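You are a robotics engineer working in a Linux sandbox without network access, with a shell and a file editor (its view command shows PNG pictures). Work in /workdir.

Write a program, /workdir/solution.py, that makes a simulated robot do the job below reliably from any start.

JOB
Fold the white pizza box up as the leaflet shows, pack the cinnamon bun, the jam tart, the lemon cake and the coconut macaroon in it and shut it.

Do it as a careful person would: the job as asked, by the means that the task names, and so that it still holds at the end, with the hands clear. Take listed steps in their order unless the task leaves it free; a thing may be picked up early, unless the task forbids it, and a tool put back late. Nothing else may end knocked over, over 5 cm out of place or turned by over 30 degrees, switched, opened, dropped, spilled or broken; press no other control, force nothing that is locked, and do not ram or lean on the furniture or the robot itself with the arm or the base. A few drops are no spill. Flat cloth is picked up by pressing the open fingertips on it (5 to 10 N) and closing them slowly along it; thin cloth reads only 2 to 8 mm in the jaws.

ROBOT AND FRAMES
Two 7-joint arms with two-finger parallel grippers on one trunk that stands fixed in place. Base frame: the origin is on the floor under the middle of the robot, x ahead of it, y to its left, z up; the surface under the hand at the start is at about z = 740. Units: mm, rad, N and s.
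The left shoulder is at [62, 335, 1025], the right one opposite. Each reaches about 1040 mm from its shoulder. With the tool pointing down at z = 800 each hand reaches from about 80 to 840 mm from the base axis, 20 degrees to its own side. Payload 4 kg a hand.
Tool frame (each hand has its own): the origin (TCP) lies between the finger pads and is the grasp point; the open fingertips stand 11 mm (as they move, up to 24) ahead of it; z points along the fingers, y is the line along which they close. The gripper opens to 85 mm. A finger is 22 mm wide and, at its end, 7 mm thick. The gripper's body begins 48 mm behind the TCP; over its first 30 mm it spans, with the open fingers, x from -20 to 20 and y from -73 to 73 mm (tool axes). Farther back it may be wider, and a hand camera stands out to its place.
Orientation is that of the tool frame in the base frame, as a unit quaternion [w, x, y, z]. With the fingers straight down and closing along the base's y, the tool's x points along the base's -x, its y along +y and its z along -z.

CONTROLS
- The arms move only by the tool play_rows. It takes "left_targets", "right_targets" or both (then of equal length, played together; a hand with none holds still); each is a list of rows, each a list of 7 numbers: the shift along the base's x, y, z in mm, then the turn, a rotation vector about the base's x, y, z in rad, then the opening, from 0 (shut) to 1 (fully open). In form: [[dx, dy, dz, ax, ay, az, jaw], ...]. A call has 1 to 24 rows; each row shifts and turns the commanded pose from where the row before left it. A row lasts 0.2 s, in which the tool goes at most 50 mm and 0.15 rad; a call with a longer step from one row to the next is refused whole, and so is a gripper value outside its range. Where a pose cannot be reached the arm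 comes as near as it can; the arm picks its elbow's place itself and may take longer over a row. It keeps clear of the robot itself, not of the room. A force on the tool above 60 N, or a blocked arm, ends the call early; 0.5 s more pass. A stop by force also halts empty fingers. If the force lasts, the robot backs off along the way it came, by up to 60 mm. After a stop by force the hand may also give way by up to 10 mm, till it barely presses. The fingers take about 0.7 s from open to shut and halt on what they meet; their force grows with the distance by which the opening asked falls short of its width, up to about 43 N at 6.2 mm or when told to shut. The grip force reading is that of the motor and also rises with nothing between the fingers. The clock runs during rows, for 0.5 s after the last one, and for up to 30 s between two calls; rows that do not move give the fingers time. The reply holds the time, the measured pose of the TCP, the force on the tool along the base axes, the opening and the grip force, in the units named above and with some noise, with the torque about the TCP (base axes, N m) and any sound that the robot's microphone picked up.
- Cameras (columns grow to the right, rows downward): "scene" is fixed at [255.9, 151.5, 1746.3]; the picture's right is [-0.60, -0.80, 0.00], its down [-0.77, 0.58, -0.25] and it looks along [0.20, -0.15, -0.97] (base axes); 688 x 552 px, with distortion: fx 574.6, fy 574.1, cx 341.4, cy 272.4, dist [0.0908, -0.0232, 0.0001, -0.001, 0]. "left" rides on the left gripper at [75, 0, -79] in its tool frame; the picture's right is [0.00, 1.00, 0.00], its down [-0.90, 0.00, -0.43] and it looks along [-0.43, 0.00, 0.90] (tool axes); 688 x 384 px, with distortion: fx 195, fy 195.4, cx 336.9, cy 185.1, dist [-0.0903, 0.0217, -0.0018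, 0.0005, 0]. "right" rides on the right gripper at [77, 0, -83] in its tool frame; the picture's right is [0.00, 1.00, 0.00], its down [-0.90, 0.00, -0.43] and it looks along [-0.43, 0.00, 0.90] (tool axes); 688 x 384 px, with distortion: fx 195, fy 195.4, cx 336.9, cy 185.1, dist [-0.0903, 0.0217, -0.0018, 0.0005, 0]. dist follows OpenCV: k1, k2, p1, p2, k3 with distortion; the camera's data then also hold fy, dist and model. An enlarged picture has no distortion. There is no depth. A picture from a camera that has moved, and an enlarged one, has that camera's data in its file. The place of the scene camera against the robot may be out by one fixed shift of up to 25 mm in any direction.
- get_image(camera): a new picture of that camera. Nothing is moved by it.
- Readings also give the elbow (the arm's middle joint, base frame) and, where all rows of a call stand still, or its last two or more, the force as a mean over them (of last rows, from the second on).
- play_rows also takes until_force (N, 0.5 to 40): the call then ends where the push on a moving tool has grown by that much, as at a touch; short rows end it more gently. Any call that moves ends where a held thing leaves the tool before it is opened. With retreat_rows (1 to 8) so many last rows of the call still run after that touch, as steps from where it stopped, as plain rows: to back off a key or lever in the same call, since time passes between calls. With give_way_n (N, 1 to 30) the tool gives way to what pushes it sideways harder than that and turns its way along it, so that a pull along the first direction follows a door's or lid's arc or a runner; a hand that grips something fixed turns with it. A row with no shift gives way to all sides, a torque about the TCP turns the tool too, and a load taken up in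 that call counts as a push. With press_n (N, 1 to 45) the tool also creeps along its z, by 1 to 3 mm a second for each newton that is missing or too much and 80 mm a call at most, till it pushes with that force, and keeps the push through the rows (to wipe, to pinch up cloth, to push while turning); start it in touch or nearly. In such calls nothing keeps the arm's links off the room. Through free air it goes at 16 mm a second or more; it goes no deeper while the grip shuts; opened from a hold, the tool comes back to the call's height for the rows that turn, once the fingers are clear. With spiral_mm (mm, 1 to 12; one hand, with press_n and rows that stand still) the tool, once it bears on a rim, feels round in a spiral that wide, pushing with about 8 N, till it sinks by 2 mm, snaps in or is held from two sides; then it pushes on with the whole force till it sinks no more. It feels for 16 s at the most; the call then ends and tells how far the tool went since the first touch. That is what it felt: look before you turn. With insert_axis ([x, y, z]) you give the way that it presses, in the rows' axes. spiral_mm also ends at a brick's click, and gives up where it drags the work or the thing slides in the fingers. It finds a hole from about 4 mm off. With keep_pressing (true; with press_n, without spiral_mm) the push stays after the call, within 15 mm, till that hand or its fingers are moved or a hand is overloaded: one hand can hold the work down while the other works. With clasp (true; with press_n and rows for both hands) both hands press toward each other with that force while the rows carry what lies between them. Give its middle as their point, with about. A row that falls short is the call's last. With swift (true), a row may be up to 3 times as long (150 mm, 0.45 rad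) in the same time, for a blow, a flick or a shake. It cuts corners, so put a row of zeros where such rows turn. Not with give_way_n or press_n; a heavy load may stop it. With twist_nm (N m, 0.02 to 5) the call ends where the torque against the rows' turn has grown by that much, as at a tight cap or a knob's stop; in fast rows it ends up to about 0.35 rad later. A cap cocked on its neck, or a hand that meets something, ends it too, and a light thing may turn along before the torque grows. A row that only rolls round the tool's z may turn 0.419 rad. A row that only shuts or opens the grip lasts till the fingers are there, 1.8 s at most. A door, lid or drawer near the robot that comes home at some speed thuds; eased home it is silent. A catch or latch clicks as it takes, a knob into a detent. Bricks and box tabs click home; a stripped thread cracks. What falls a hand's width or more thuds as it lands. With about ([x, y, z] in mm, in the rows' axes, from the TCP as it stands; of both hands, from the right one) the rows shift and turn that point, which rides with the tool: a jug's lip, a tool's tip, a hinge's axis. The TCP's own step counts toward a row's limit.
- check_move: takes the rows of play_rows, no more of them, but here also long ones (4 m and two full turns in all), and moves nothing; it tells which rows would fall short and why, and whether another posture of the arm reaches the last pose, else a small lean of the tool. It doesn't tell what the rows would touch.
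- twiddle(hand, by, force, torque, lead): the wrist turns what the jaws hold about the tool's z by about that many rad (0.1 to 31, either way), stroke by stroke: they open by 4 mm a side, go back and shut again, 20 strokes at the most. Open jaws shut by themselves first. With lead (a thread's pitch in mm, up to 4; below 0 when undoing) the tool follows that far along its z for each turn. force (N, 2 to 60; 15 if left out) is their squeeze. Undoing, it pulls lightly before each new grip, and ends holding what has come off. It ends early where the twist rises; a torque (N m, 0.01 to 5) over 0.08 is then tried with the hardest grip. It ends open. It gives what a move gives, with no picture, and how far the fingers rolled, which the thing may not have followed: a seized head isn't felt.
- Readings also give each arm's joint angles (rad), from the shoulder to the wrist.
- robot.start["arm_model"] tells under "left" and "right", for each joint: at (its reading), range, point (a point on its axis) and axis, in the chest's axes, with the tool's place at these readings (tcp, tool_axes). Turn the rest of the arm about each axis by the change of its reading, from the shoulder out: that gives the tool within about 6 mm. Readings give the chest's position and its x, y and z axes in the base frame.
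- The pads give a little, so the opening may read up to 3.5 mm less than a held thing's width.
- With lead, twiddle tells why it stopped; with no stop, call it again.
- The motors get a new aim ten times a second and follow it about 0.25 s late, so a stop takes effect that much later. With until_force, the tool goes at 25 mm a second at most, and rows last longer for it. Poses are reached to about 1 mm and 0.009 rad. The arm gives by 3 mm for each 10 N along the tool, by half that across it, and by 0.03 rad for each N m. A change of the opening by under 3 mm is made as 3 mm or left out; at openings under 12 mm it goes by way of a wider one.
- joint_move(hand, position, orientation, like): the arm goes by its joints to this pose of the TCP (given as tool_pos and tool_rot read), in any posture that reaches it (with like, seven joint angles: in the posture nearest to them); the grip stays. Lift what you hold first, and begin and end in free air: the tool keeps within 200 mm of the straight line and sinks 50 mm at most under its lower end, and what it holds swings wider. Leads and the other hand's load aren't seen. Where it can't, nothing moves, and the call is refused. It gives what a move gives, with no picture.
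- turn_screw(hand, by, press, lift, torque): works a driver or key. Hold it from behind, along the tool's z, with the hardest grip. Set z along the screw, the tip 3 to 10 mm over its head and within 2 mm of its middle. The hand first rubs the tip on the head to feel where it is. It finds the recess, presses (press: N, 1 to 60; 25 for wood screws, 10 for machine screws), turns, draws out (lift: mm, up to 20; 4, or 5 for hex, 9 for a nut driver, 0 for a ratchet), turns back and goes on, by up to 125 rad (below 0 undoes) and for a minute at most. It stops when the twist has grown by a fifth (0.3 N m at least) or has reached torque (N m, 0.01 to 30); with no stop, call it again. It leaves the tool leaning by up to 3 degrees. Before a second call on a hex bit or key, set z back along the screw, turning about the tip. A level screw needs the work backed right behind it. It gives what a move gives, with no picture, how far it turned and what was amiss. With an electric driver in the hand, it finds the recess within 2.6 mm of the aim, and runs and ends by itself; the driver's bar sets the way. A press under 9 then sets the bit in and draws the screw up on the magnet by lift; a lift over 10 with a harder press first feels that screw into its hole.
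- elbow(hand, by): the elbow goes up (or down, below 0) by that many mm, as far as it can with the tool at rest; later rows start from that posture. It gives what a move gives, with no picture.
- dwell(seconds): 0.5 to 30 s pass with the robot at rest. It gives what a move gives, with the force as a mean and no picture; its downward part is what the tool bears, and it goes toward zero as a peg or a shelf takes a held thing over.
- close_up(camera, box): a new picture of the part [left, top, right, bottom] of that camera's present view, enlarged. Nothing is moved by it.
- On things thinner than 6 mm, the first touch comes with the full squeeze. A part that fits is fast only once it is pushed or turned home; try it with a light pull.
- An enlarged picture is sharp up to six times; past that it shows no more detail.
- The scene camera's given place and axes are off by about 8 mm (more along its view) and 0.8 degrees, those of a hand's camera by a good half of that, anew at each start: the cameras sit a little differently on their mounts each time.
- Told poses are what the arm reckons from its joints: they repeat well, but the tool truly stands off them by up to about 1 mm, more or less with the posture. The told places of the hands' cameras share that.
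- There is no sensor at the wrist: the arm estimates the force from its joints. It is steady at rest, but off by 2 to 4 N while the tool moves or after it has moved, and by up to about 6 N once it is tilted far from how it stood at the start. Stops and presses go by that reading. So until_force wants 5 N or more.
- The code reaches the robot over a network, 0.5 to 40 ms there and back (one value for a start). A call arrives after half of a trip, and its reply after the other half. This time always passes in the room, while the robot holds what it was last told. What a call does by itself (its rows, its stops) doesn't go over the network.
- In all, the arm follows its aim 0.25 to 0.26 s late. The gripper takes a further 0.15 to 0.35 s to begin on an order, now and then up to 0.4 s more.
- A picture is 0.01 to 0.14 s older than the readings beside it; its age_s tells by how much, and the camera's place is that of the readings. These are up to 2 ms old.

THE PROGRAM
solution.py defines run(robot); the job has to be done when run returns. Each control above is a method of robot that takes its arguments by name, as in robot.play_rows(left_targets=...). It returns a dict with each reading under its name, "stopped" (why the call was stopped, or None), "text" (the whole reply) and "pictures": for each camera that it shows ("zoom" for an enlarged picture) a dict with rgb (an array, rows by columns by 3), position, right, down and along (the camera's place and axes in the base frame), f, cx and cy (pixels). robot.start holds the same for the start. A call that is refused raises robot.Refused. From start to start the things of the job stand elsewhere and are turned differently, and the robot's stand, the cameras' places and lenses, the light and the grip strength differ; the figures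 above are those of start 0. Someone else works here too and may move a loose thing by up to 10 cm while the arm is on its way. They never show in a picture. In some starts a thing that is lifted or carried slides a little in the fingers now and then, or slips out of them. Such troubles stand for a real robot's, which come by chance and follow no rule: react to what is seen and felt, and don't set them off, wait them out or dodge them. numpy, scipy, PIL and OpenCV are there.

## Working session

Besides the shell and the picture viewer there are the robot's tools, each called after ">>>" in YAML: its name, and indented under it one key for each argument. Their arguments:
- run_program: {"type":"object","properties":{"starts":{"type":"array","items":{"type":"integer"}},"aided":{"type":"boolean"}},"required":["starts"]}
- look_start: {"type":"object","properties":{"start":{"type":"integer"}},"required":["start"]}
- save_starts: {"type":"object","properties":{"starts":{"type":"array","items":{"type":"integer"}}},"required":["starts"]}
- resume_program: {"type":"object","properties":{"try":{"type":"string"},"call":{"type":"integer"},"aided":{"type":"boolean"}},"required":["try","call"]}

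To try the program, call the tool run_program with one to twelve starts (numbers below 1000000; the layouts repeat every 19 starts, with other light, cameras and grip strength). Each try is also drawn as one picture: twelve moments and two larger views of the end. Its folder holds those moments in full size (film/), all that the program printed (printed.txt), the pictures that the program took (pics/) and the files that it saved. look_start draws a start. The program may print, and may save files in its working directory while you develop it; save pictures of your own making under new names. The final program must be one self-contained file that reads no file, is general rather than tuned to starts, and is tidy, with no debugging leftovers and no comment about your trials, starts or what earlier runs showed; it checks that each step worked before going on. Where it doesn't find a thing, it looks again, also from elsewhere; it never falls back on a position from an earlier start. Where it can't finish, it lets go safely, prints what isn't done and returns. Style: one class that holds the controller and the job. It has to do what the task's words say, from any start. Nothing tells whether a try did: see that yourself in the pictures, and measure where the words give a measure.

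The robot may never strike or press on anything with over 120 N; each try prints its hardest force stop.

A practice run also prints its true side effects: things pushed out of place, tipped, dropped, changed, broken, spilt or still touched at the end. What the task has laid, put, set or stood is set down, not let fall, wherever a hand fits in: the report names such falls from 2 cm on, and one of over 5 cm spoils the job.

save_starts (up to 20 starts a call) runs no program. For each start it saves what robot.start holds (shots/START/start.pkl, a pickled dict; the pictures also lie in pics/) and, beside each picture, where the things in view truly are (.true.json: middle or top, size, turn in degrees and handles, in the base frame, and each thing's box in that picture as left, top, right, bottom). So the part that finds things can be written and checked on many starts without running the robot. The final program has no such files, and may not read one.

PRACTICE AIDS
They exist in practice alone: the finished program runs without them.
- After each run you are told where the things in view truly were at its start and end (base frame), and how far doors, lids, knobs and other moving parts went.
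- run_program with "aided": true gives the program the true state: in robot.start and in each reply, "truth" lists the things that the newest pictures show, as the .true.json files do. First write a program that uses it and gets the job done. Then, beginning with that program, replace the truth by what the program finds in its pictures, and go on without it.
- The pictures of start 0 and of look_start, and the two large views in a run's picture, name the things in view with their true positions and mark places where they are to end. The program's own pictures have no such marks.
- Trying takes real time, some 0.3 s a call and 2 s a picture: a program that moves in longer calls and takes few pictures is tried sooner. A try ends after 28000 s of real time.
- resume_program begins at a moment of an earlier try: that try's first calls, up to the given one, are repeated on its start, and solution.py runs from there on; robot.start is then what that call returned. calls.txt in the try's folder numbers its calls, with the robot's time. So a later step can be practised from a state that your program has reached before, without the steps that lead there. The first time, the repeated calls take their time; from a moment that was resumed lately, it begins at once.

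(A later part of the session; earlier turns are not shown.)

View /workdir/pics/ends101.png

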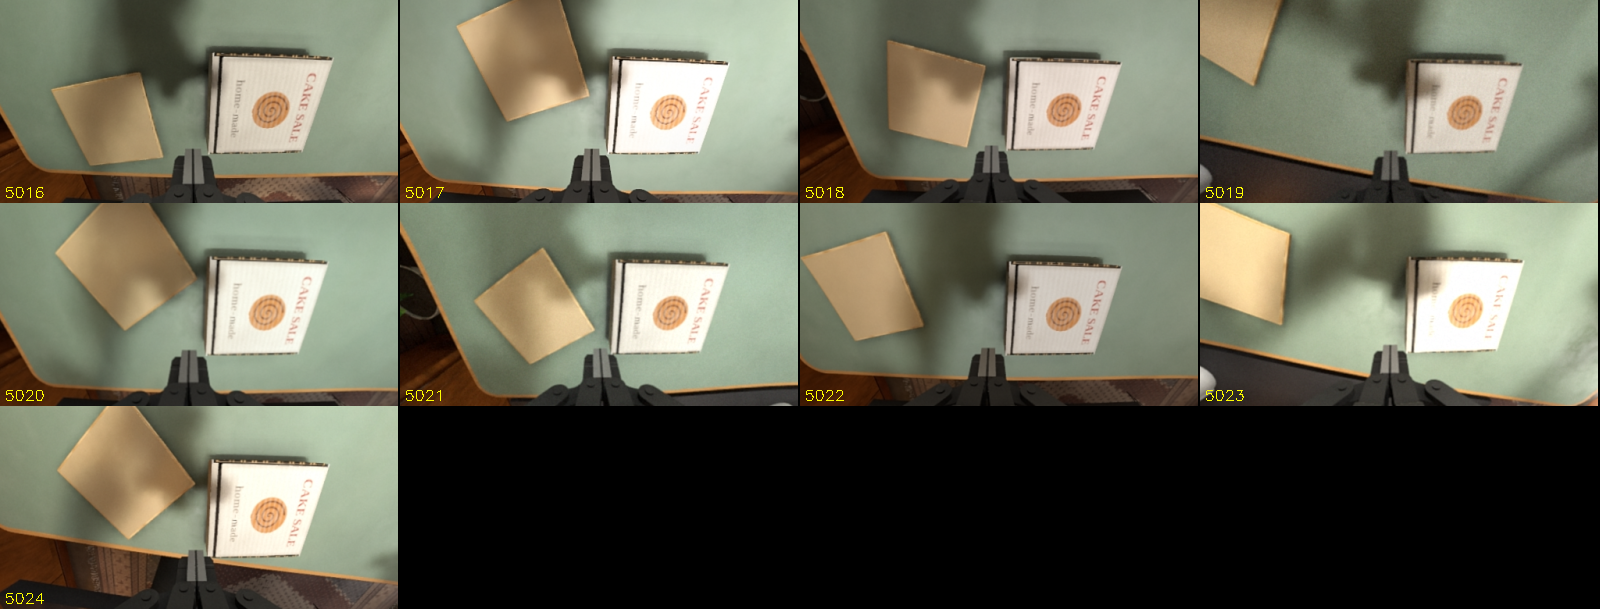

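View /workdir/runs/101_start5024/film.png

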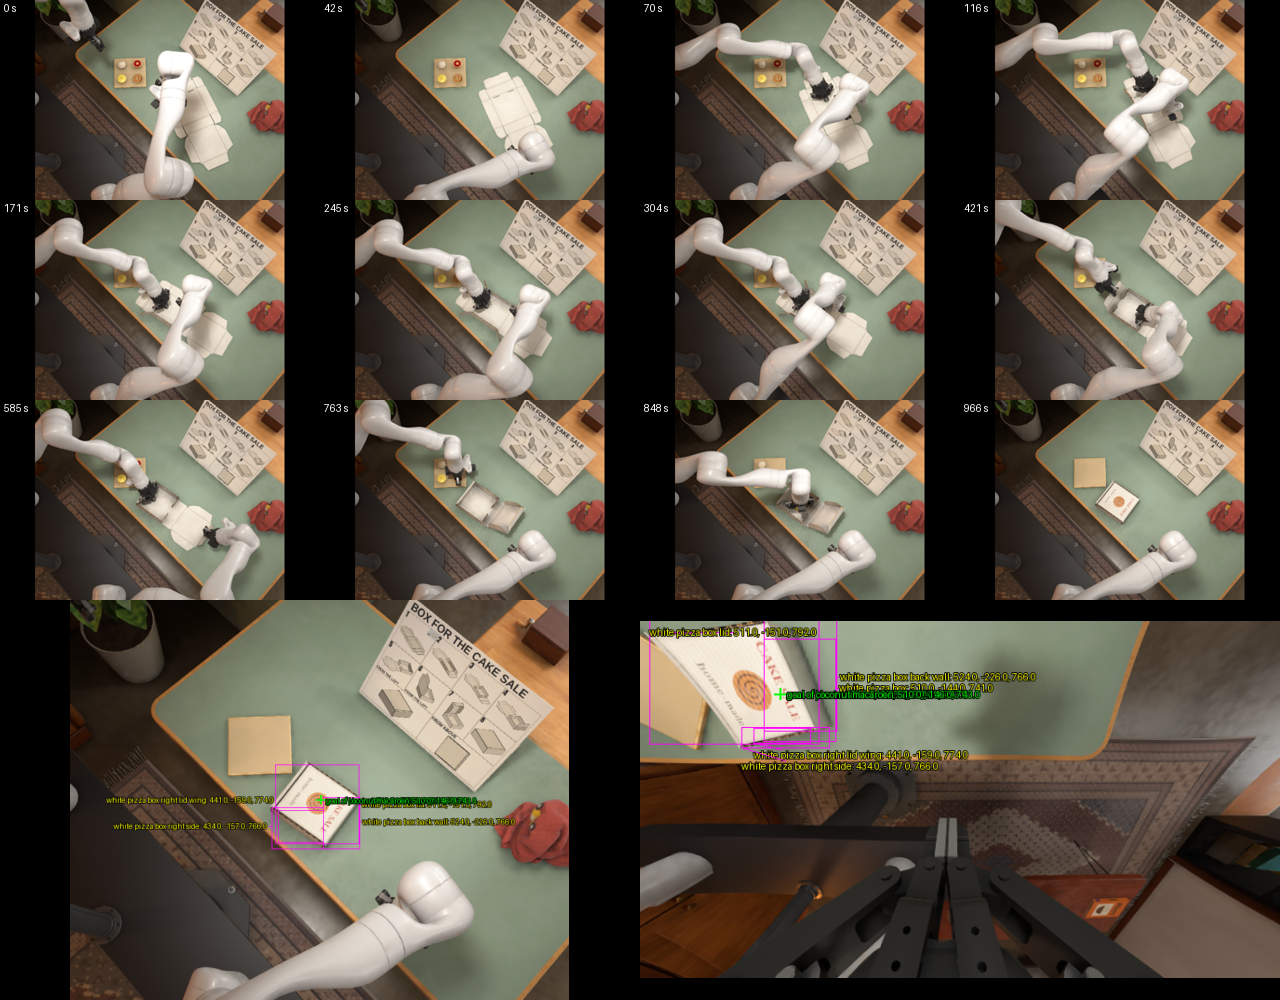

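>>> run_program:
  starts: [5025,5026,5027,5028,5029,5030,5031,5032,5033,5034]

```text
start 5025: the program ran to its end; ended at 922 s after 517 calls; force stops 0; side effects: none; picture: runs/102_start5025/film.png
truly, at the start (base frame, mm): white pizza box middle [399.0, -257.0, 741.0], turned 161.0 degrees; cinnamon bun middle [447.0, 43.0, 759.0], turned 69.0 degrees; white pizza box inside top [399.0, -259.0, 743.0], turned 161.0 degrees; jam tart middle [477.0, 122.0, 759.0], turned 149.0 degrees; lemon cake middle [369.0, 73.0, 760.0], turned -131.0 degrees; coconut macaroon middle [399.0, 152.0, 761.0], turned -51.0 degrees; white pizza box left side middle [495.0, -290.0, 741.0], turned to -0.0 degrees (shut 90.0, open 0.0); white pizza box left back ear middle [460.0, -390.0, 741.0], turned to 0.0 degrees (shut 90.0, open 0.0); pizza box leaflet middle [739.0, -200.0, 873.0], turned -97.0 degrees; white pizza box left front ear middle [530.0, -189.0, 741.0], turned to -0.0 degrees (shut 90.0, open 0.0); white pizza box back wall middle [364.0, -357.0, 741.0], turned to -0.0 degrees (shut 90.0, open 0.0); white pizza box left lid wing middle [416.0, -486.0, 741.0], turned to 0.0 degrees (shut 90.0, open 0.0); white pizza box front wall middle [434.0, -157.0, 741.0], turned to -0.0 degrees (shut 90.0, open 0.0); small cake board middle [423.0, 98.0, 744.0], turned -111.0 degrees; white pizza box wall top middle [443.0, -130.0, 741.0], turned to -0.0 degrees (shut 90.0, open 0.0); white pizza box lid middle [331.0, -453.0, 741.0], turned to 0.0 degrees (shut 90.0, open 0.0)
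truly, at the end (base frame, mm): white pizza box middle [464.0, -215.0, 741.0], turned -180.0 degrees; cinnamon bun middle [492.0, -243.0, 753.0], turned 68.0 degrees; white pizza box inside top [464.0, -216.0, 743.0], turned -180.0 degrees; jam tart middle [435.0, -188.0, 753.0], turned 149.0 degrees; lemon cake middle [436.0, -245.0, 754.0], turned -129.0 degrees; coconut macaroon middle [488.0, -188.0, 755.0], turned -52.0 degrees; white pizza box right back ear middle [416.0, -293.0, 766.0], turned to 90.9 degrees (shut 90.0, open 0.0); white pizza box back wall middle [465.0, -297.0, 766.0], turned to 87.5 degrees (shut 90.0, open 0.0); white pizza box left back ear middle [514.0, -292.0, 766.0], turned to 90.7 degrees (shut 90.0, open 0.0); white pizza box lid middle [464.0, -222.0, 792.0], turned to 91.5 degrees (shut 90.0, open 0.0); white pizza box right lid wing middle [394.0, -219.0, 773.0], turned to 94.3 degrees (shut 90.0, open 0.0); white pizza box right side middle [388.0, -215.0, 766.0], turned to 90.1 degrees (shut 90.0, open 0.0); white pizza box left lid wing middle [534.0, -218.0, 773.0], turned to 96.5 degrees (shut 90.0, open 0.0); white pizza box left side middle [541.0, -214.0, 766.0], turned to 90.2 degrees (shut 90.0, open 0.0); white pizza box wall top middle [463.0, -136.0, 791.0], turned to 82.2 degrees (shut 90.0, open 0.0); white pizza box lid flap middle [463.0, -145.0, 773.0], turned to 88.0 degrees (shut 90.0, open 0.0)
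truly, parts that move: white pizza box left side turns from 90 (shut) to 0 (open) degrees: -0 at the start, -0 to 159.4 on the way, 90.2 at the end; white pizza box left back ear turns from 90 (shut) to 0 (open) degrees: 0 at the start, -73.6 to 162.7 on the way, 90.7 at the end; white pizza box left front ear turns from 90 (shut) to 0 (open) degrees: -0 at the start, -73.7 to 149.8 on the way, 89.6 at the end; white pizza box back wall turns from 90 (shut) to 0 (open) degrees: -0 at the start, -0.1 to 90.6 on the way, 87.5 at the end; white pizza box left lid wing turns from 90 (shut) to 0 (open) degrees: 0 at the start, 0 to 166.4 on the way, 96.5 at the end; white pizza box front wall turns from 90 (shut) to 0 (open) degrees: -0 at the start, -0 to 91.1 on the way, 89.5 at the end; white pizza box wall top turns from 90 (shut) to 0 (open) degrees: -0 at the start, -1.2 to 98.4 on the way, 82.2 at the end; white pizza box lid turns from 90 (shut) to 0 (open) degrees: 0 at the start, -1.6 to 91.5 on the way, 91.5 at the end
The box is folded, packed and shut.

start 5026: the program ran to its end; ended at 954 s after 530 calls; force stops 0; side effects: none; picture: runs/102_start5026/film.png
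truly, at the start (base frame, mm): white pizza box middle [452.0, -223.0, 741.0], turned -167.0 degrees; cinnamon bun middle [360.0, 138.0, 759.0], turned -54.0 degrees; white pizza box inside top [452.0, -224.0, 743.0], turned -167.0 degrees; jam tart middle [410.0, 70.0, 759.0], turned 26.0 degrees; lemon cake middle [428.0, 187.0, 760.0], turned 106.0 degrees; coconut macaroon middle [477.0, 120.0, 761.0], turned -174.0 degrees; small cake board middle [419.0, 129.0, 744.0], turned 126.0 degrees; white pizza box left side middle [551.0, -200.0, 741.0], turned to -0.0 degrees (shut 90.0, open 0.0); white pizza box back wall middle [476.0, -326.0, 741.0], turned to -0.0 degrees (shut 90.0, open 0.0); white pizza box left back ear middle [574.0, -303.0, 741.0], turned to 0.0 degrees (shut 90.0, open 0.0); white pizza box right side middle [353.0, -245.0, 741.0], turned to -0.0 degrees (shut 90.0, open 0.0); white pizza box front wall middle [428.0, -119.0, 741.0], turned to -0.0 degrees (shut 90.0, open 0.0); white pizza box right back ear middle [377.0, -348.0, 741.0], turned to 0.0 degrees (shut 90.0, open 0.0); white pizza box left front ear middle [526.0, -95.0, 741.0], turned to -0.0 degrees (shut 90.0, open 0.0); white pizza box wall top middle [422.0, -92.0, 741.0], turned to -0.0 degrees (shut 90.0, open 0.0); pizza box leaflet middle [764.0, -247.0, 873.0], turned -89.0 degrees
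truly, at the end (base frame, mm): white pizza box middle [491.0, -98.0, 741.0], turned 178.0 degrees; cinnamon bun middle [519.0, -129.0, 753.0], turned -54.0 degrees; white pizza box inside top [491.0, -99.0, 743.0], turned 178.0 degrees; jam tart middle [464.0, -71.0, 753.0], turned 27.0 degrees; lemon cake middle [464.0, -126.0, 754.0], turned 107.0 degrees; coconut macaroon middle [520.0, -72.0, 755.0], turned -174.0 degrees; white pizza box right back ear middle [439.0, -174.0, 766.0], turned to 89.7 degrees (shut 90.0, open 0.0); white pizza box back wall middle [488.0, -180.0, 766.0], turned to 87.3 degrees (shut 90.0, open 0.0); white pizza box left back ear middle [537.0, -178.0, 766.0], turned to 89.6 degrees (shut 90.0, open 0.0)
truly, parts that move: white pizza box left side turns from 90 (shut) to 0 (open) degrees: -0 at the start, -0 to 159.4 on the way, 90.1 at the end; white pizza box back wall turns from 90 (shut) to 0 (open) degrees: -0 at the start, -0.2 to 90.5 on the way, 87.3 at the end; white pizza box left back ear turns from 90 (shut) to 0 (open) degrees: 0 at the start, -73.6 to 161.8 on the way, 89.6 at the end; white pizza box right side turns from 90 (shut) to 0 (open) degrees: -0 at the start, -0 to 160.1 on the way, 90.1 at the end; white pizza box front wall turns from 90 (shut) to 0 (open) degrees: -0 at the start, -0 to 91 on the way, 89.4 at the end; white pizza box right back ear turns from 90 (shut) to 0 (open) degrees: 0 at the start, -76 to 160.4 on the way, 89.7 at the end; white pizza box left front ear turns from 90 (shut) to 0 (open) degrees: -0 at the start, -73.7 to 147.3 on the way, 89.6 at the end; white pizza box wall top turns from 90 (shut) to 0 (open) degrees: -0 at the start, -0.5 to 98.4 on the way, 83.5 at the end
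The box is folded, packed and shut.

start 5027: the program ran to its end; ended at 927 s after 520 calls; force stops 0; side effects: none; picture: runs/102_start5027/film.png
truly, at the start (base frame, mm): white pizza box middle [561.0, -197.0, 741.0], turned -146.0 degrees; cinnamon bun middle [639.0, 41.0, 759.0], turned -1.0 degrees; white pizza box inside top [562.0, -199.0, 743.0], turned -146.0 degrees; jam tart middle [723.0, 39.0, 759.0], turned 79.0 degrees; lemon cake middle [641.0, 125.0, 760.0], turned 159.0 degrees; coconut macaroon middle [725.0, 123.0, 761.0], turned -121.0 degrees; white pizza box right side middle [477.0, -254.0, 741.0], turned to -0.0 degrees (shut 90.0, open 0.0); white pizza box right front ear middle [417.0, -165.0, 741.0], turned to -0.0 degrees (shut 90.0, open 0.0); white pizza box front wall middle [502.0, -109.0, 741.0], turned to -0.0 degrees (shut 90.0, open 0.0); white pizza box right back ear middle [537.0, -341.0, 741.0], turned to 0.0 degrees (shut 90.0, open 0.0); white pizza box back wall middle [621.0, -285.0, 741.0], turned to -0.0 degrees (shut 90.0, open 0.0); white pizza box wall top middle [486.0, -86.0, 741.0], turned to -0.0 degrees (shut 90.0, open 0.0); white pizza box inner wall middle [471.0, -63.0, 741.0], turned to 0.0 degrees (shut 90.0, open 0.0); white pizza box left side middle [645.0, -141.0, 741.0], turned to -0.0 degrees (shut 90.0, open 0.0); white pizza box left front ear middle [585.0, -52.0, 741.0], turned to -0.0 degrees (shut 90.0, open 0.0); small cake board middle [682.0, 82.0, 744.0], turned 179.0 degrees
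truly, at the end (base frame, mm): white pizza box middle [532.0, -123.0, 741.0], turned -177.0 degrees; cinnamon bun middle [560.0, -150.0, 753.0], turned 0.0 degrees; white pizza box inside top [532.0, -125.0, 743.0], turned -177.0 degrees; jam tart middle [502.0, -99.0, 753.0], turned 78.0 degrees; lemon cake middle [507.0, -155.0, 754.0], turned 157.0 degrees; coconut macaroon middle [558.0, -94.0, 755.0], turned -117.0 degrees; white pizza box right back ear middle [487.0, -204.0, 766.0], turned to 90.1 degrees (shut 90.0, open 0.0); white pizza box back wall middle [536.0, -205.0, 766.0], turned to 87.4 degrees (shut 90.0, open 0.0); white pizza box left back ear middle [585.0, -198.0, 766.0], turned to 90.9 degrees (shut 90.0, open 0.0); white pizza box right lid wing middle [462.0, -130.0, 773.0], turned to 95.4 degrees (shut 90.0, open 0.0); white pizza box lid middle [532.0, -130.0, 792.0], turned to 91.4 degrees (shut 90.0, open 0.0); white pizza box right side middle [455.0, -127.0, 766.0], turned to 90.1 degrees (shut 90.0, open 0.0)
truly, parts that move: white pizza box right side turns from 90 (shut) to 0 (open) degrees: -0 at the start, -0 to 160.2 on the way, 90.1 at the end; white pizza box right front ear turns from 90 (shut) to 0 (open) degrees: -0 at the start, -76.3 to 147.1 on the way, 89.6 at the end; white pizza box front wall turns from 90 (shut) to 0 (open) degrees: -0 at the start, -0 to 91.1 on the way, 89.4 at the end; white pizza box right back ear turns from 90 (shut) to 0 (open) degrees: 0 at the start, -76.2 to 162.3 on the way, 90.1 at the end; white pizza box back wall turns from 90 (shut) to 0 (open) degrees: -0 at the start, -0.8 to 90.5 on the way, 87.4 at the end; white pizza box wall top turns from 90 (shut) to 0 (open) degrees: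 -0 at the start, -1.8 to 97.8 on the way, 92 at the end; white pizza box inner wall turns from 90 (shut) to 0 (open) degrees: 0 at the start, 0 to 109.2 on the way, 87.2 at the end; white pizza box left side turns from 90 (shut) to 0 (open) degrees: -0 at the start, -0 to 159.1 on the way, 90.1 at the end
The box is folded, packed and shut.

start 5028: the program ran to its end; ended at 909 s after 514 calls; force stops 0; side effects: none; picture: runs/102_start5028/film.png
truly, at the start (base frame, mm): white pizza box middle [518.0, -2.0, 741.0], turned -166.0 degrees; cinnamon bun middle [597.0, 335.0, 759.0], turned -111.0 degrees; white pizza box inside top [518.0, -4.0, 743.0], turned -166.0 degrees; jam tart middle [567.0, 257.0, 759.0], turned -31.0 degrees; lemon cake middle [675.0, 305.0, 760.0], turned 49.0 degrees; coconut macaroon middle [645.0, 227.0, 761.0], turned 129.0 degrees; white pizza box right side middle [420.0, -27.0, 741.0], turned to -0.0 degrees (shut 90.0, open 0.0); white pizza box right front ear middle [393.0, 77.0, 741.0], turned to -0.0 degrees (shut 90.0, open 0.0); white pizza box right back ear middle [446.0, -130.0, 741.0], turned to 0.0 degrees (shut 90.0, open 0.0); white pizza box front wall middle [491.0, 101.0, 741.0], turned to -0.0 degrees (shut 90.0, open 0.0); white pizza box back wall middle [544.0, -105.0, 741.0], turned to -0.0 degrees (shut 90.0, open 0.0); white pizza box wall top middle [484.0, 128.0, 741.0], turned to -0.0 degrees (shut 90.0, open 0.0); white pizza box inner wall middle [478.0, 154.0, 741.0], turned to 0.0 degrees (shut 90.0, open 0.0); small cake board middle [621.0, 281.0, 744.0], turned 69.0 degrees; white pizza box right lid wing middle [482.0, -229.0, 741.0], turned to 0.0 degrees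 (shut 90.0, open 0.0); white pizza box left side middle [616.0, 23.0, 741.0], turned to -0.0 degrees (shut 90.0, open 0.0)
truly, at the end (base frame, mm): white pizza box middle [515.0, -46.0, 741.0], turned 180.0 degrees; cinnamon bun middle [544.0, -75.0, 753.0], turned -111.0 degrees; white pizza box inside top [515.0, -48.0, 743.0], turned 180.0 degrees; jam tart middle [488.0, -20.0, 753.0], turned -30.0 degrees; lemon cake middle [487.0, -77.0, 754.0], turned 49.0 degrees; coconut macaroon middle [541.0, -20.0, 755.0], turned 128.0 degrees; small cake board middle [621.0, 281.0, 744.0], turned 69.0 degrees; white pizza box right back ear middle [466.0, -124.0, 766.0], turned to 90.9 degrees (shut 90.0, open 0.0)
truly, parts that move: white pizza box right side turns from 90 (shut) to 0 (open) degrees: -0 at the start, -0 to 160.5 on the way, 90.2 at the end; white pizza box right front ear turns from 90 (shut) to 0 (open) degrees: -0 at the start, -77.2 to 149.4 on the way, 89.6 at the end; white pizza box right back ear turns from 90 (shut) to 0 (open) degrees: 0 at the start, -77.2 to 162.1 on the way, 90.9 at the end; white pizza box front wall turns from 90 (shut) to 0 (open) degrees: -0 at the start, -0.1 to 91.1 on the way, 89.4 at the end; white pizza box back wall turns from 90 (shut) to 0 (open) degrees: -0 at the start, -0.2 to 90.5 on the way, 87.5 at the end; white pizza box wall top turns from 90 (shut) to 0 (open) degrees: -0 at the start, -0 to 98.4 on the way, 84.6 at the end; white pizza box inner wall turns from 90 (shut) to 0 (open) degrees: 0 at the start, -1.4 to 109.2 on the way, 94.5 at the end; white pizza box right lid wing turns from 90 (shut) to 0 (open) degrees: 0 at the start, 0 to 162.3 on the way, 94.9 at the end
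The box is folded, packed and shut.

start 5029: the program ran to its end; ended at 926 s after 518 calls; force stops 0; side effects: none; picture: runs/102_start5029/film.png
truly, at the start (base frame, mm): white pizza box middle [550.0, -164.0, 741.0], turned -172.0 degrees; cinnamon bun middle [370.0, 208.0, 759.0], turned -26.0 degrees; white pizza box inside top [551.0, -165.0, 743.0], turned -172.0 degrees; jam tart middle [445.0, 171.0, 759.0], turned 54.0 degrees; lemon cake middle [407.0, 283.0, 760.0], turned 134.0 degrees; coconut macaroon middle [483.0, 246.0, 761.0], turned -146.0 degrees; white pizza box right side middle [450.0, -178.0, 741.0], turned to -0.0 degrees (shut 90.0, open 0.0); white pizza box back wall middle [565.0, -269.0, 741.0], turned to -0.0 degrees (shut 90.0, open 0.0); white pizza box right back ear middle [465.0, -283.0, 741.0], turned to 0.0 degrees (shut 90.0, open 0.0); white pizza box front wall middle [535.0, -59.0, 741.0], turned to -0.0 degrees (shut 90.0, open 0.0); white pizza box right front ear middle [435.0, -72.0, 741.0], turned to -0.0 degrees (shut 90.0, open 0.0); white pizza box left side middle [650.0, -149.0, 741.0], turned to -0.0 degrees (shut 90.0, open 0.0); white pizza box wall top middle [531.0, -31.0, 741.0], turned to -0.0 degrees (shut 90.0, open 0.0); small cake board middle [426.0, 227.0, 744.0], turned 154.0 degrees; white pizza box left back ear middle [665.0, -254.0, 741.0], turned to 0.0 degrees (shut 90.0, open 0.0); white pizza box inner wall middle [527.0, -4.0, 741.0], turned to 0.0 degrees (shut 90.0, open 0.0)
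truly, at the end (base frame, mm): white pizza box middle [499.0, 7.0, 741.0], turned -179.0 degrees; cinnamon bun middle [529.0, -24.0, 753.0], turned -28.0 degrees; white pizza box inside top [499.0, 5.0, 743.0], turned -179.0 degrees; jam tart middle [472.0, 31.0, 753.0], turned 54.0 degrees; lemon cake middle [472.0, -24.0, 754.0], turned 133.0 degrees; coconut macaroon middle [527.0, 34.0, 755.0], turned -148.0 degrees; small cake board middle [426.0, 227.0, 744.0], turned 154.0 degrees
truly, parts that move: white pizza box right side turns from 90 (shut) to 0 (open) degrees: -0 at the start, -0 to 160.6 on the way, 89.9 at the end; white pizza box back wall turns from 90 (shut) to 0 (open) degrees: -0 at the start, -0 to 90.6 on the way, 88.7 at the end; white pizza box right back ear turns from 90 (shut) to 0 (open) degrees: 0 at the start, -77.5 to 161.7 on the way, 93.7 at the end; white pizza box front wall turns from 90 (shut) to 0 (open) degrees: -0 at the start, -0 to 91.1 on the way, 89.5 at the end; white pizza box right front ear turns from 90 (shut) to 0 (open) degrees: -0 at the start, -77.6 to 147.5 on the way, 89.6 at the end; white pizza box left side turns from 90 (shut) to 0 (open) degrees: -0 at the start, -0 to 159.8 on the way, 90 at the end; white pizza box wall top turns from 90 (shut) to 0 (open) degrees: -0 at the start, -3.3 to 98.2 on the way, 81.5 at the end; white pizza box left back ear turns from 90 (shut) to 0 (open) degrees: 0 at the start, -75 to 161.3 on the way, 94.6 at the end
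The box is folded, packed and shut.

start 5030: the program ran to its end; ended at 962 s after 543 calls; force stops 0; side effects: none; picture: runs/102_start5030/film.png
truly, at the start (base frame, mm): white pizza box middle [611.0, -271.0, 741.0], turned -155.0 degrees; cinnamon bun middle [539.0, 165.0, 759.0], turned -165.0 degrees; white pizza box inside top [612.0, -272.0, 743.0], turned -155.0 degrees; jam tart middle [457.0, 143.0, 759.0], turned -85.0 degrees; lemon cake middle [560.0, 83.0, 760.0], turned -5.0 degrees; coconut macaroon middle [478.0, 62.0, 761.0], turned 75.0 degrees; white pizza box right front ear middle [474.0, -217.0, 742.0], turned to 0.0 degrees (shut 90.0, open 0.0); white pizza box front wall middle [566.0, -175.0, 742.0], turned to 0.0 degrees (shut 90.0, open 0.0); white pizza box wall top middle [554.0, -150.0, 742.0], turned to 0.0 degrees (shut 90.0, open 0.0); white pizza box inner wall middle [542.0, -125.0, 742.0], turned to 0.0 degrees (shut 90.0, open 0.0); white pizza box right side middle [520.0, -314.0, 741.0], turned to 0.0 degrees (shut 90.0, open 0.0); small cake board middle [508.0, 113.0, 744.0], turned 15.0 degrees; white pizza box left front ear middle [656.0, -130.0, 741.0], turned to -0.0 degrees (shut 90.0, open 0.0); white pizza box left side middle [703.0, -227.0, 741.0], turned to 0.0 degrees (shut 90.0, open 0.0); white pizza box right back ear middle [566.0, -410.0, 741.0], turned to 0.0 degrees (shut 90.0, open 0.0); white pizza box back wall middle [657.0, -367.0, 742.0], turned to 0.1 degrees (shut 90.0, open 0.0)
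truly, at the end (base frame, mm): white pizza box middle [525.0, -107.0, 741.0], turned -176.0 degrees; cinnamon bun middle [555.0, -134.0, 753.0], turned -166.0 degrees; white pizza box inside top [525.0, -109.0, 743.0], turned -176.0 degrees; jam tart middle [496.0, -83.0, 753.0], turned -86.0 degrees; lemon cake middle [500.0, -140.0, 754.0], turned 0.0 degrees; coconut macaroon middle [551.0, -80.0, 755.0], turned 74.0 degrees; white pizza box right back ear middle [481.0, -188.0, 766.0], turned to 90.1 degrees (shut 90.0, open 0.0); white pizza box back wall middle [530.0, -190.0, 766.0], turned to 87.4 degrees (shut 90.0, open 0.0); white pizza box left back ear middle [579.0, -182.0, 766.0], turned to 90.8 degrees (shut 90.0, open 0.0); white pizza box right lid wing middle [455.0, -115.0, 773.0], turned to 95.3 degrees (shut 90.0, open 0.0)
truly, parts that move: white pizza box right front ear turns from 90 (shut) to 0 (open) degrees: 0 at the start, -76.6 to 147.1 on the way, 89.6 at the end; white pizza box front wall turns from 90 (shut) to 0 (open) degrees: 0 at the start, 0 to 91 on the way, 89.5 at the end; white pizza box wall top turns from 90 (shut) to 0 (open) degrees: 0 at the start, 0 to 98.1 on the way, 82.4 at the end; white pizza box inner wall turns from 90 (shut) to 0 (open) degrees: 0 at the start, -3.8 to 100.1 on the way, 96.7 at the end; white pizza box right side turns from 90 (shut) to 0 (open) degrees: 0 at the start, 0 to 160.3 on the way, 90.1 at the end; white pizza box left front ear turns from 90 (shut) to 0 (open) degrees: -0 at the start, -73.6 to 148.1 on the way, 89.6 at the end; white pizza box left side turns from 90 (shut) to 0 (open) degrees: 0 at the start, 0 to 159.3 on the way, 90.1 at the end; white pizza box right back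 ear turns from 90 (shut) to 0 (open) degrees: 0 at the start, -76.6 to 161.7 on the way, 90.1 at the end
The box is folded, packed and shut.

start 5031: the program ran to its end; ended at 1030 s after 565 calls; force stops 0; side effects: none; picture: runs/102_start5031/film.png
truly, at the start (base frame, mm): white pizza box middle [619.0, -294.0, 742.0], turned -160.0 degrees; cinnamon bun middle [533.0, -10.0, 759.0], turned 90.0 degrees; white pizza box inside top [619.0, -295.0, 743.0], turned -160.0 degrees; jam tart middle [533.0, 74.0, 759.0], turned 170.0 degrees; lemon cake middle [449.0, -11.0, 760.0], turned -110.0 degrees; coconut macaroon middle [449.0, 73.0, 761.0], turned -30.0 degrees; white pizza box right side middle [524.0, -328.0, 742.0], turned to 0.0 degrees (shut 90.0, open 0.0); white pizza box right back ear middle [560.0, -427.0, 742.0], turned to 0.0 degrees (shut 90.0, open 0.0); small cake board middle [491.0, 31.0, 744.0], turned -90.0 degrees; white pizza box right front ear middle [487.0, -227.0, 742.0], turned to -0.0 degrees (shut 90.0, open 0.0); white pizza box back wall middle [655.0, -393.0, 742.0], turned to 0.2 degrees (shut 90.0, open 0.0); white pizza box front wall middle [583.0, -194.0, 742.0], turned to -0.0 degrees (shut 90.0, open 0.0); white pizza box right lid wing middle [605.0, -522.0, 743.0], turned to -0.0 degrees (shut 90.0, open 0.0); white pizza box wall top middle [573.0, -167.0, 742.0], turned to 0.0 degrees (shut 90.0, open 0.0); white pizza box inner wall middle [564.0, -141.0, 742.0], turned to 0.0 degrees (shut 90.0, open 0.0); white pizza box left side middle [714.0, -259.0, 742.0], turned to 0.0 degrees (shut 90.0, open 0.0)
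truly, at the end (base frame, mm): white pizza box middle [471.0, -189.0, 741.0], turned -173.0 degrees; cinnamon bun middle [500.0, -217.0, 753.0], turned 91.0 degrees; white pizza box inside top [471.0, -191.0, 743.0], turned -173.0 degrees; jam tart middle [440.0, -167.0, 753.0], turned 170.0 degrees; lemon cake middle [448.0, -224.0, 754.0], turned -107.0 degrees; coconut macaroon middle [494.0, -160.0, 755.0], turned -29.0 degrees; white pizza box right back ear middle [433.0, -273.0, 766.0], turned to 90.1 degrees (shut 90.0, open 0.0); white pizza box back wall middle [482.0, -271.0, 766.0], turned to 87.3 degrees (shut 90.0, open 0.0); white pizza box left back ear middle [530.0, -260.0, 766.0], turned to 90.1 degrees (shut 90.0, open 0.0); white pizza box lid middle [472.0, -196.0, 793.0], turned to 90.8 degrees (shut 90.0, open 0.0); white pizza box right side middle [395.0, -199.0, 766.0], turned to 89.8 degrees (shut 90.0, open 0.0); white pizza box left side middle [547.0, -179.0, 766.0], turned to 90.0 degrees (shut 90.0, open 0.0); white pizza box wall top middle [461.0, -111.0, 791.0], turned to 88.2 degrees (shut 90.0, open 0.0); white pizza box lid flap middle [462.0, -119.0, 775.0], turned to 88.5 degrees (shut 90.0, open 0.0)
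truly, parts that move: white pizza box right side turns from 90 (shut) to 0 (open) degrees: 0 at the start, 0 to 160.7 on the way, 89.8 at the end; white pizza box right back ear turns from 90 (shut) to 0 (open) degrees: 0 at the start, -77.8 to 161.9 on the way, 90.1 at the end; white pizza box right front ear turns from 90 (shut) to 0 (open) degrees: -0 at the start, -77.8 to 146 on the way, 89.6 at the end; white pizza box back wall turns from 90 (shut) to 0 (open) degrees: 0.2 at the start, -1.2 to 90.5 on the way, 87.3 at the end; white pizza box front wall turns from 90 (shut) to 0 (open) degrees: -0 at the start, -0 to 91 on the way, 89.4 at the end; white pizza box right lid wing turns from 90 (shut) to 0 (open) degrees: -0 at the start, -0 to 160.3 on the way, 93.8 at the end; white pizza box wall top turns from 90 (shut) to 0 (open) degrees: 0 at the start, -2.5 to 98.3 on the way, 88.2 at the end; white pizza box inner wall turns from 90 (shut) to 0 (open) degrees: 0 at the start, 0 to 109.7 on the way, 90.9 at the end
The box is folded, packed and shut.

start 5032: the program ran to its end; ended at 938 s after 545 calls; force stops 0; side effects: none; picture: runs/102_start5032/film.png
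truly, at the start (base frame, mm): white pizza box middle [328.0, -187.0, 741.0], turned -154.0 degrees; cinnamon bun middle [423.0, 121.0, 759.0], turned 115.0 degrees; white pizza box inside top [328.0, -188.0, 743.0], turned -154.0 degrees; jam tart middle [387.0, 197.0, 759.0], turned -165.0 degrees; lemon cake middle [347.0, 85.0, 760.0], turned -85.0 degrees; coconut macaroon middle [311.0, 161.0, 761.0], turned -5.0 degrees; white pizza box left lid wing middle [501.0, -337.0, 741.0], turned to 0.0 degrees (shut 90.0, open 0.0); white pizza box lid middle [418.0, -373.0, 741.0], turned to 0.0 degrees (shut 90.0, open 0.0); white pizza box left back ear middle [465.0, -238.0, 741.0], turned to 0.0 degrees (shut 90.0, open 0.0); white pizza box lid flap middle [460.0, -460.0, 741.0], turned to 0.0 degrees (shut 90.0, open 0.0); white pizza box back wall middle [374.0, -282.0, 741.0], turned to -0.0 degrees (shut 90.0, open 0.0); white pizza box right lid wing middle [337.0, -416.0, 741.0], turned to 0.0 degrees (shut 90.0, open 0.0); white pizza box left side middle [419.0, -143.0, 741.0], turned to -0.0 degrees (shut 90.0, open 0.0); white pizza box right back ear middle [283.0, -326.0, 741.0], turned to 0.0 degrees (shut 90.0, open 0.0); small red t-shirt middle [673.0, -551.0, 772.0], its own corners (two of the hem, then the upper outer ends) [[594.0, -555.0, 741.0], [666.0, -547.0, 741.0], [722.0, -649.0, 741.0], [618.0, -474.0, 741.0]], the middle of its top edge [757.0, -573.0, 745.0], 20% lying open; small cake board middle [367.0, 141.0, 744.0], turned -65.0 degrees
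truly, at the end (base frame, mm): white pizza box middle [409.0, -183.0, 741.0], turned -165.0 degrees; cinnamon bun middle [443.0, -204.0, 753.0], turned 71.0 degrees; white pizza box inside top [409.0, -185.0, 743.0], turned -165.0 degrees; jam tart middle [376.0, -166.0, 753.0], turned -165.0 degrees; lemon cake middle [389.0, -219.0, 754.0], turned -85.0 degrees; coconut macaroon middle [428.0, -150.0, 755.0], turned -5.0 degrees; white pizza box right back ear middle [381.0, -271.0, 766.0], turned to 90.1 degrees (shut 90.0, open 0.0); white pizza box back wall middle [430.0, -263.0, 766.0], turned to 87.4 degrees (shut 90.0, open 0.0); white pizza box left back ear middle [476.0, -246.0, 766.0], turned to 90.1 degrees (shut 90.0, open 0.0); white pizza box lid middle [410.0, -190.0, 792.0], turned to 91.6 degrees (shut 90.0, open 0.0); white pizza box right lid wing middle [341.0, -205.0, 773.0], turned to 94.7 degrees (shut 90.0, open 0.0); small red t-shirt middle [673.0, -551.0, 772.0], its own corners (two of the hem, then the upper outer ends) [[594.0, -555.0, 741.0], [666.0, -547.0, 741.0], [722.0, -649.0, 741.0], [618.0, -474.0, 741.0]], the middle of its top edge [757.0, -573.0, 745.0], 20% lying open; white pizza box right side middle [335.0, -203.0, 766.0], turned to 90.1 degrees (shut 90.0, open 0.0); white pizza box left lid wing middle [477.0, -169.0, 773.0], turned to 94.9 degrees (shut 90.0, open 0.0); white pizza box left side middle [482.0, -164.0, 766.0], turned to 90.1 degrees (shut 90.0, open 0.0); white pizza box wall top middle [388.0, -107.0, 791.0], turned to 86.1 degrees (shut 90.0, open 0.0)
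truly, parts that move: white pizza box left lid wing turns from 90 (shut) to 0 (open) degrees: 0 at the start, 0 to 162.7 on the way, 94.9 at the end; white pizza box lid turns from 90 (shut) to 0 (open) degrees: 0 at the start, -1.4 to 91.6 on the way, 91.6 at the end; white pizza box left back ear turns from 90 (shut) to 0 (open) degrees: 0 at the start, -74.5 to 162.3 on the way, 90.1 at the end; white pizza box lid flap turns from 90 (shut) to 0 (open) degrees: 0 at the start, -1.8 to 109.4 on the way, 87.9 at the end; white pizza box back wall turns from 90 (shut) to 0 (open) degrees: -0 at the start, -0.3 to 90.5 on the way, 87.4 at the end; white pizza box right lid wing turns from 90 (shut) to 0 (open) degrees: 0 at the start, 0 to 162.2 on the way, 94.7 at the end; white pizza box left side turns from 90 (shut) to 0 (open) degrees: -0 at the start, -0 to 159.6 on the way, 90.1 at the end; white pizza box right back ear turns from 90 (shut) to 0 (open) degrees: 0 at the start, -76.4 to 160.5 on the way, 90.1 at the end
The box is folded, packed and shut.

start 5033: the program ran to its end; ended at 934 s after 520 calls; force stops 0; side effects: none; picture: runs/102_start5033/film.png
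truly, at the start (base frame, mm): white pizza box middle [426.0, -72.0, 741.0], turned 155.0 degrees; cinnamon bun middle [354.0, 302.0, 759.0], turned -57.0 degrees; white pizza box inside top [425.0, -73.0, 743.0], turned 155.0 degrees; jam tart middle [399.0, 231.0, 759.0], turned 23.0 degrees; lemon cake middle [424.0, 347.0, 760.0], turned 103.0 degrees; coconut macaroon middle [470.0, 276.0, 761.0], turned -177.0 degrees; white pizza box right side middle [334.0, -30.0, 741.0], turned to -0.0 degrees (shut 90.0, open 0.0); white pizza box right front ear middle [379.0, 68.0, 741.0], turned to -0.0 degrees (shut 90.0, open 0.0); white pizza box front wall middle [471.0, 25.0, 741.0], turned to -0.0 degrees (shut 90.0, open 0.0); white pizza box right back ear middle [290.0, -126.0, 741.0], turned to 0.0 degrees (shut 90.0, open 0.0); white pizza box wall top middle [482.0, 50.0, 741.0], turned to -0.0 degrees (shut 90.0, open 0.0); white pizza box back wall middle [382.0, -168.0, 741.0], turned to -0.0 degrees (shut 90.0, open 0.0); white pizza box inner wall middle [494.0, 75.0, 741.0], turned to 0.0 degrees (shut 90.0, open 0.0); white pizza box left side middle [518.0, -114.0, 741.0], turned to -0.0 degrees (shut 90.0, open 0.0); white pizza box left front ear middle [563.0, -16.0, 741.0], turned to -0.0 degrees (shut 90.0, open 0.0); small cake board middle [412.0, 289.0, 744.0], turned 123.0 degrees
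truly, at the end (base frame, mm): white pizza box middle [497.0, -49.0, 741.0], turned -179.0 degrees; cinnamon bun middle [526.0, -77.0, 753.0], turned -57.0 degrees; white pizza box inside top [497.0, -50.0, 743.0], turned -179.0 degrees; jam tart middle [470.0, -23.0, 753.0], turned 23.0 degrees; lemon cake middle [470.0, -79.0, 754.0], turned 103.0 degrees; coconut macaroon middle [524.0, -22.0, 755.0], turned -179.0 degrees; small cake board middle [412.0, 289.0, 744.0], turned 123.0 degrees; small red t-shirt middle [723.0, -500.0, 772.0], its own corners (two of the hem, then the upper outer ends) [[644.0, -505.0, 741.0], [716.0, -497.0, 741.0], [772.0, -599.0, 741.0], [668.0, -424.0, 741.0]], the middle of its top edge [807.0, -523.0, 745.0], 20% lying open; white pizza box right back ear middle [450.0, -127.0, 766.0], turned to 91.3 degrees (shut 90.0, open 0.0); white pizza box back wall middle [499.0, -131.0, 766.0], turned to 87.5 degrees (shut 90.0, open 0.0)
truly, parts that move: white pizza box right side turns from 90 (shut) to 0 (open) degrees: -0 at the start, -0 to 160.1 on the way, 90.1 at the end; white pizza box right front ear turns from 90 (shut) to 0 (open) degrees: -0 at the start, -75.9 to 148.8 on the way, 89.6 at the end; white pizza box front wall turns from 90 (shut) to 0 (open) degrees: -0 at the start, -0 to 91.1 on the way, 89.4 at the end; white pizza box right back ear turns from 90 (shut) to 0 (open) degrees: 0 at the start, -75.9 to 161.6 on the way, 91.3 at the end; white pizza box wall top turns from 90 (shut) to 0 (open) degrees: -0 at the start, -1.6 to 97.8 on the way, 84.1 at the end; white pizza box back wall turns from 90 (shut) to 0 (open) degrees: -0 at the start, -0.4 to 90.6 on the way, 87.5 at the end; white pizza box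 inner wall turns from 90 (shut) to 0 (open) degrees: 0 at the start, 0 to 109.3 on the way, 95 at the end; white pizza box left side turns from 90 (shut) to 0 (open) degrees: -0 at the start, -0 to 159 on the way, 90.1 at the end
The box is folded, packed and shut.

start 5034: the program ran to its end; ended at 957 s after 521 calls; force stops 0; side effects: none; picture: runs/102_start5034/film.png
truly, at the start (base frame, mm): white pizza box middle [382.0, -202.0, 741.0], turned 11.0 degrees; cinnamon bun middle [509.0, 250.0, 759.0], turned 133.0 degrees; white pizza box inside top [382.0, -201.0, 743.0], turned 11.0 degrees; jam tart middle [452.0, 312.0, 759.0], turned -147.0 degrees; lemon cake middle [448.0, 193.0, 760.0], turned -67.0 degrees; coconut macaroon middle [390.0, 254.0, 761.0], turned 13.0 degrees; white pizza box right back ear middle [461.0, -79.0, 741.0], turned to 0.0 degrees (shut 90.0, open 0.0); small cake board middle [450.0, 252.0, 744.0], turned -47.0 degrees; white pizza box back wall middle [362.0, -98.0, 741.0], turned to -0.0 degrees (shut 90.0, open 0.0); white pizza box right lid wing middle [431.0, 22.0, 741.0], turned to 0.0 degrees (shut 90.0, open 0.0); white pizza box right side middle [481.0, -183.0, 741.0], turned to -0.0 degrees (shut 90.0, open 0.0); white pizza box lid middle [342.0, 1.0, 741.0], turned to 0.0 degrees (shut 90.0, open 0.0); white pizza box left back ear middle [263.0, -118.0, 741.0], turned to 0.0 degrees (shut 90.0, open 0.0); white pizza box left lid wing middle [252.0, -14.0, 741.0], turned to 0.0 degrees (shut 90.0, open 0.0); white pizza box lid flap middle [323.0, 95.0, 741.0], turned to 0.0 degrees (shut 90.0, open 0.0); white pizza box right front ear middle [502.0, -288.0, 741.0], turned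 to -0.0 degrees (shut 90.0, open 0.0)
truly, at the end (base frame, mm): white pizza box middle [421.0, -225.0, 741.0], turned -1.0 degrees; cinnamon bun middle [450.0, -197.0, 753.0], turned 133.0 degrees; white pizza box inside top [421.0, -223.0, 743.0], turned -1.0 degrees; jam tart middle [394.0, -251.0, 753.0], turned -148.0 degrees; lemon cake middle [394.0, -195.0, 754.0], turned -66.0 degrees; coconut macaroon middle [448.0, -252.0, 755.0], turned 13.0 degrees; white pizza box wall top middle [419.0, -303.0, 791.0], turned to 83.4 degrees (shut 90.0, open 0.0); white pizza box front wall middle [419.0, -307.0, 766.0], turned to 89.4 degrees (shut 90.0, open 0.0); white pizza box lid flap middle [420.0, -295.0, 772.0], turned to 87.7 degrees (shut 90.0, open 0.0); white pizza box inner wall middle [419.0, -300.0, 767.0], turned to 95.7 degrees (shut 90.0, open 0.0); white pizza box lid middle [421.0, -218.0, 791.0], turned to 91.9 degrees (shut 90.0, open 0.0); small cake board middle [450.0, 252.0, 744.0], turned -47.0 degrees; white pizza box left lid wing middle [351.0, -219.0, 772.0], turned to 95.0 degrees (shut 90.0, open 0.0); white pizza box left side middle [345.0, -223.0, 766.0], turned to 89.9 degrees (shut 90.0, open 0.0); white pizza box right lid wing middle [492.0, -223.0, 772.0], turned to 94.8 degrees (shut 90.0, open 0.0); white pizza box right side middle [498.0, -227.0, 766.0], turned to 90.0 degrees (shut 90.0, open 0.0)
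truly, parts that move: white pizza box right back ear turns from 90 (shut) to 0 (open) degrees: 0 at the start, -71.3 to 161.3 on the way, 92.8 at the end; white pizza box back wall turns from 90 (shut) to 0 (open) degrees: -0 at the start, -0.3 to 90.6 on the way, 87.7 at the end; white pizza box right lid wing turns from 90 (shut) to 0 (open) degrees: 0 at the start, 0 to 162.2 on the way, 94.8 at the end; white pizza box right side turns from 90 (shut) to 0 (open) degrees: -0 at the start, -0 to 158.7 on the way, 90 at the end; white pizza box lid turns from 90 (shut) to 0 (open) degrees: 0 at the start, -1.5 to 91.9 on the way, 91.9 at the end; white pizza box left back ear turns from 90 (shut) to 0 (open) degrees: 0 at the start, -75.1 to 162.4 on the way, 92.8 at the end; white pizza box left lid wing turns from 90 (shut) to 0 (open) degrees: 0 at the start, 0 to 162.6 on the way, 95 at the end; white pizza box lid flap turns from 90 (shut) to 0 (open) degrees: 0 at the start, -1.8 to 109.9 on the way, 87.7 at the end
The box is folded, packed and shut.
```

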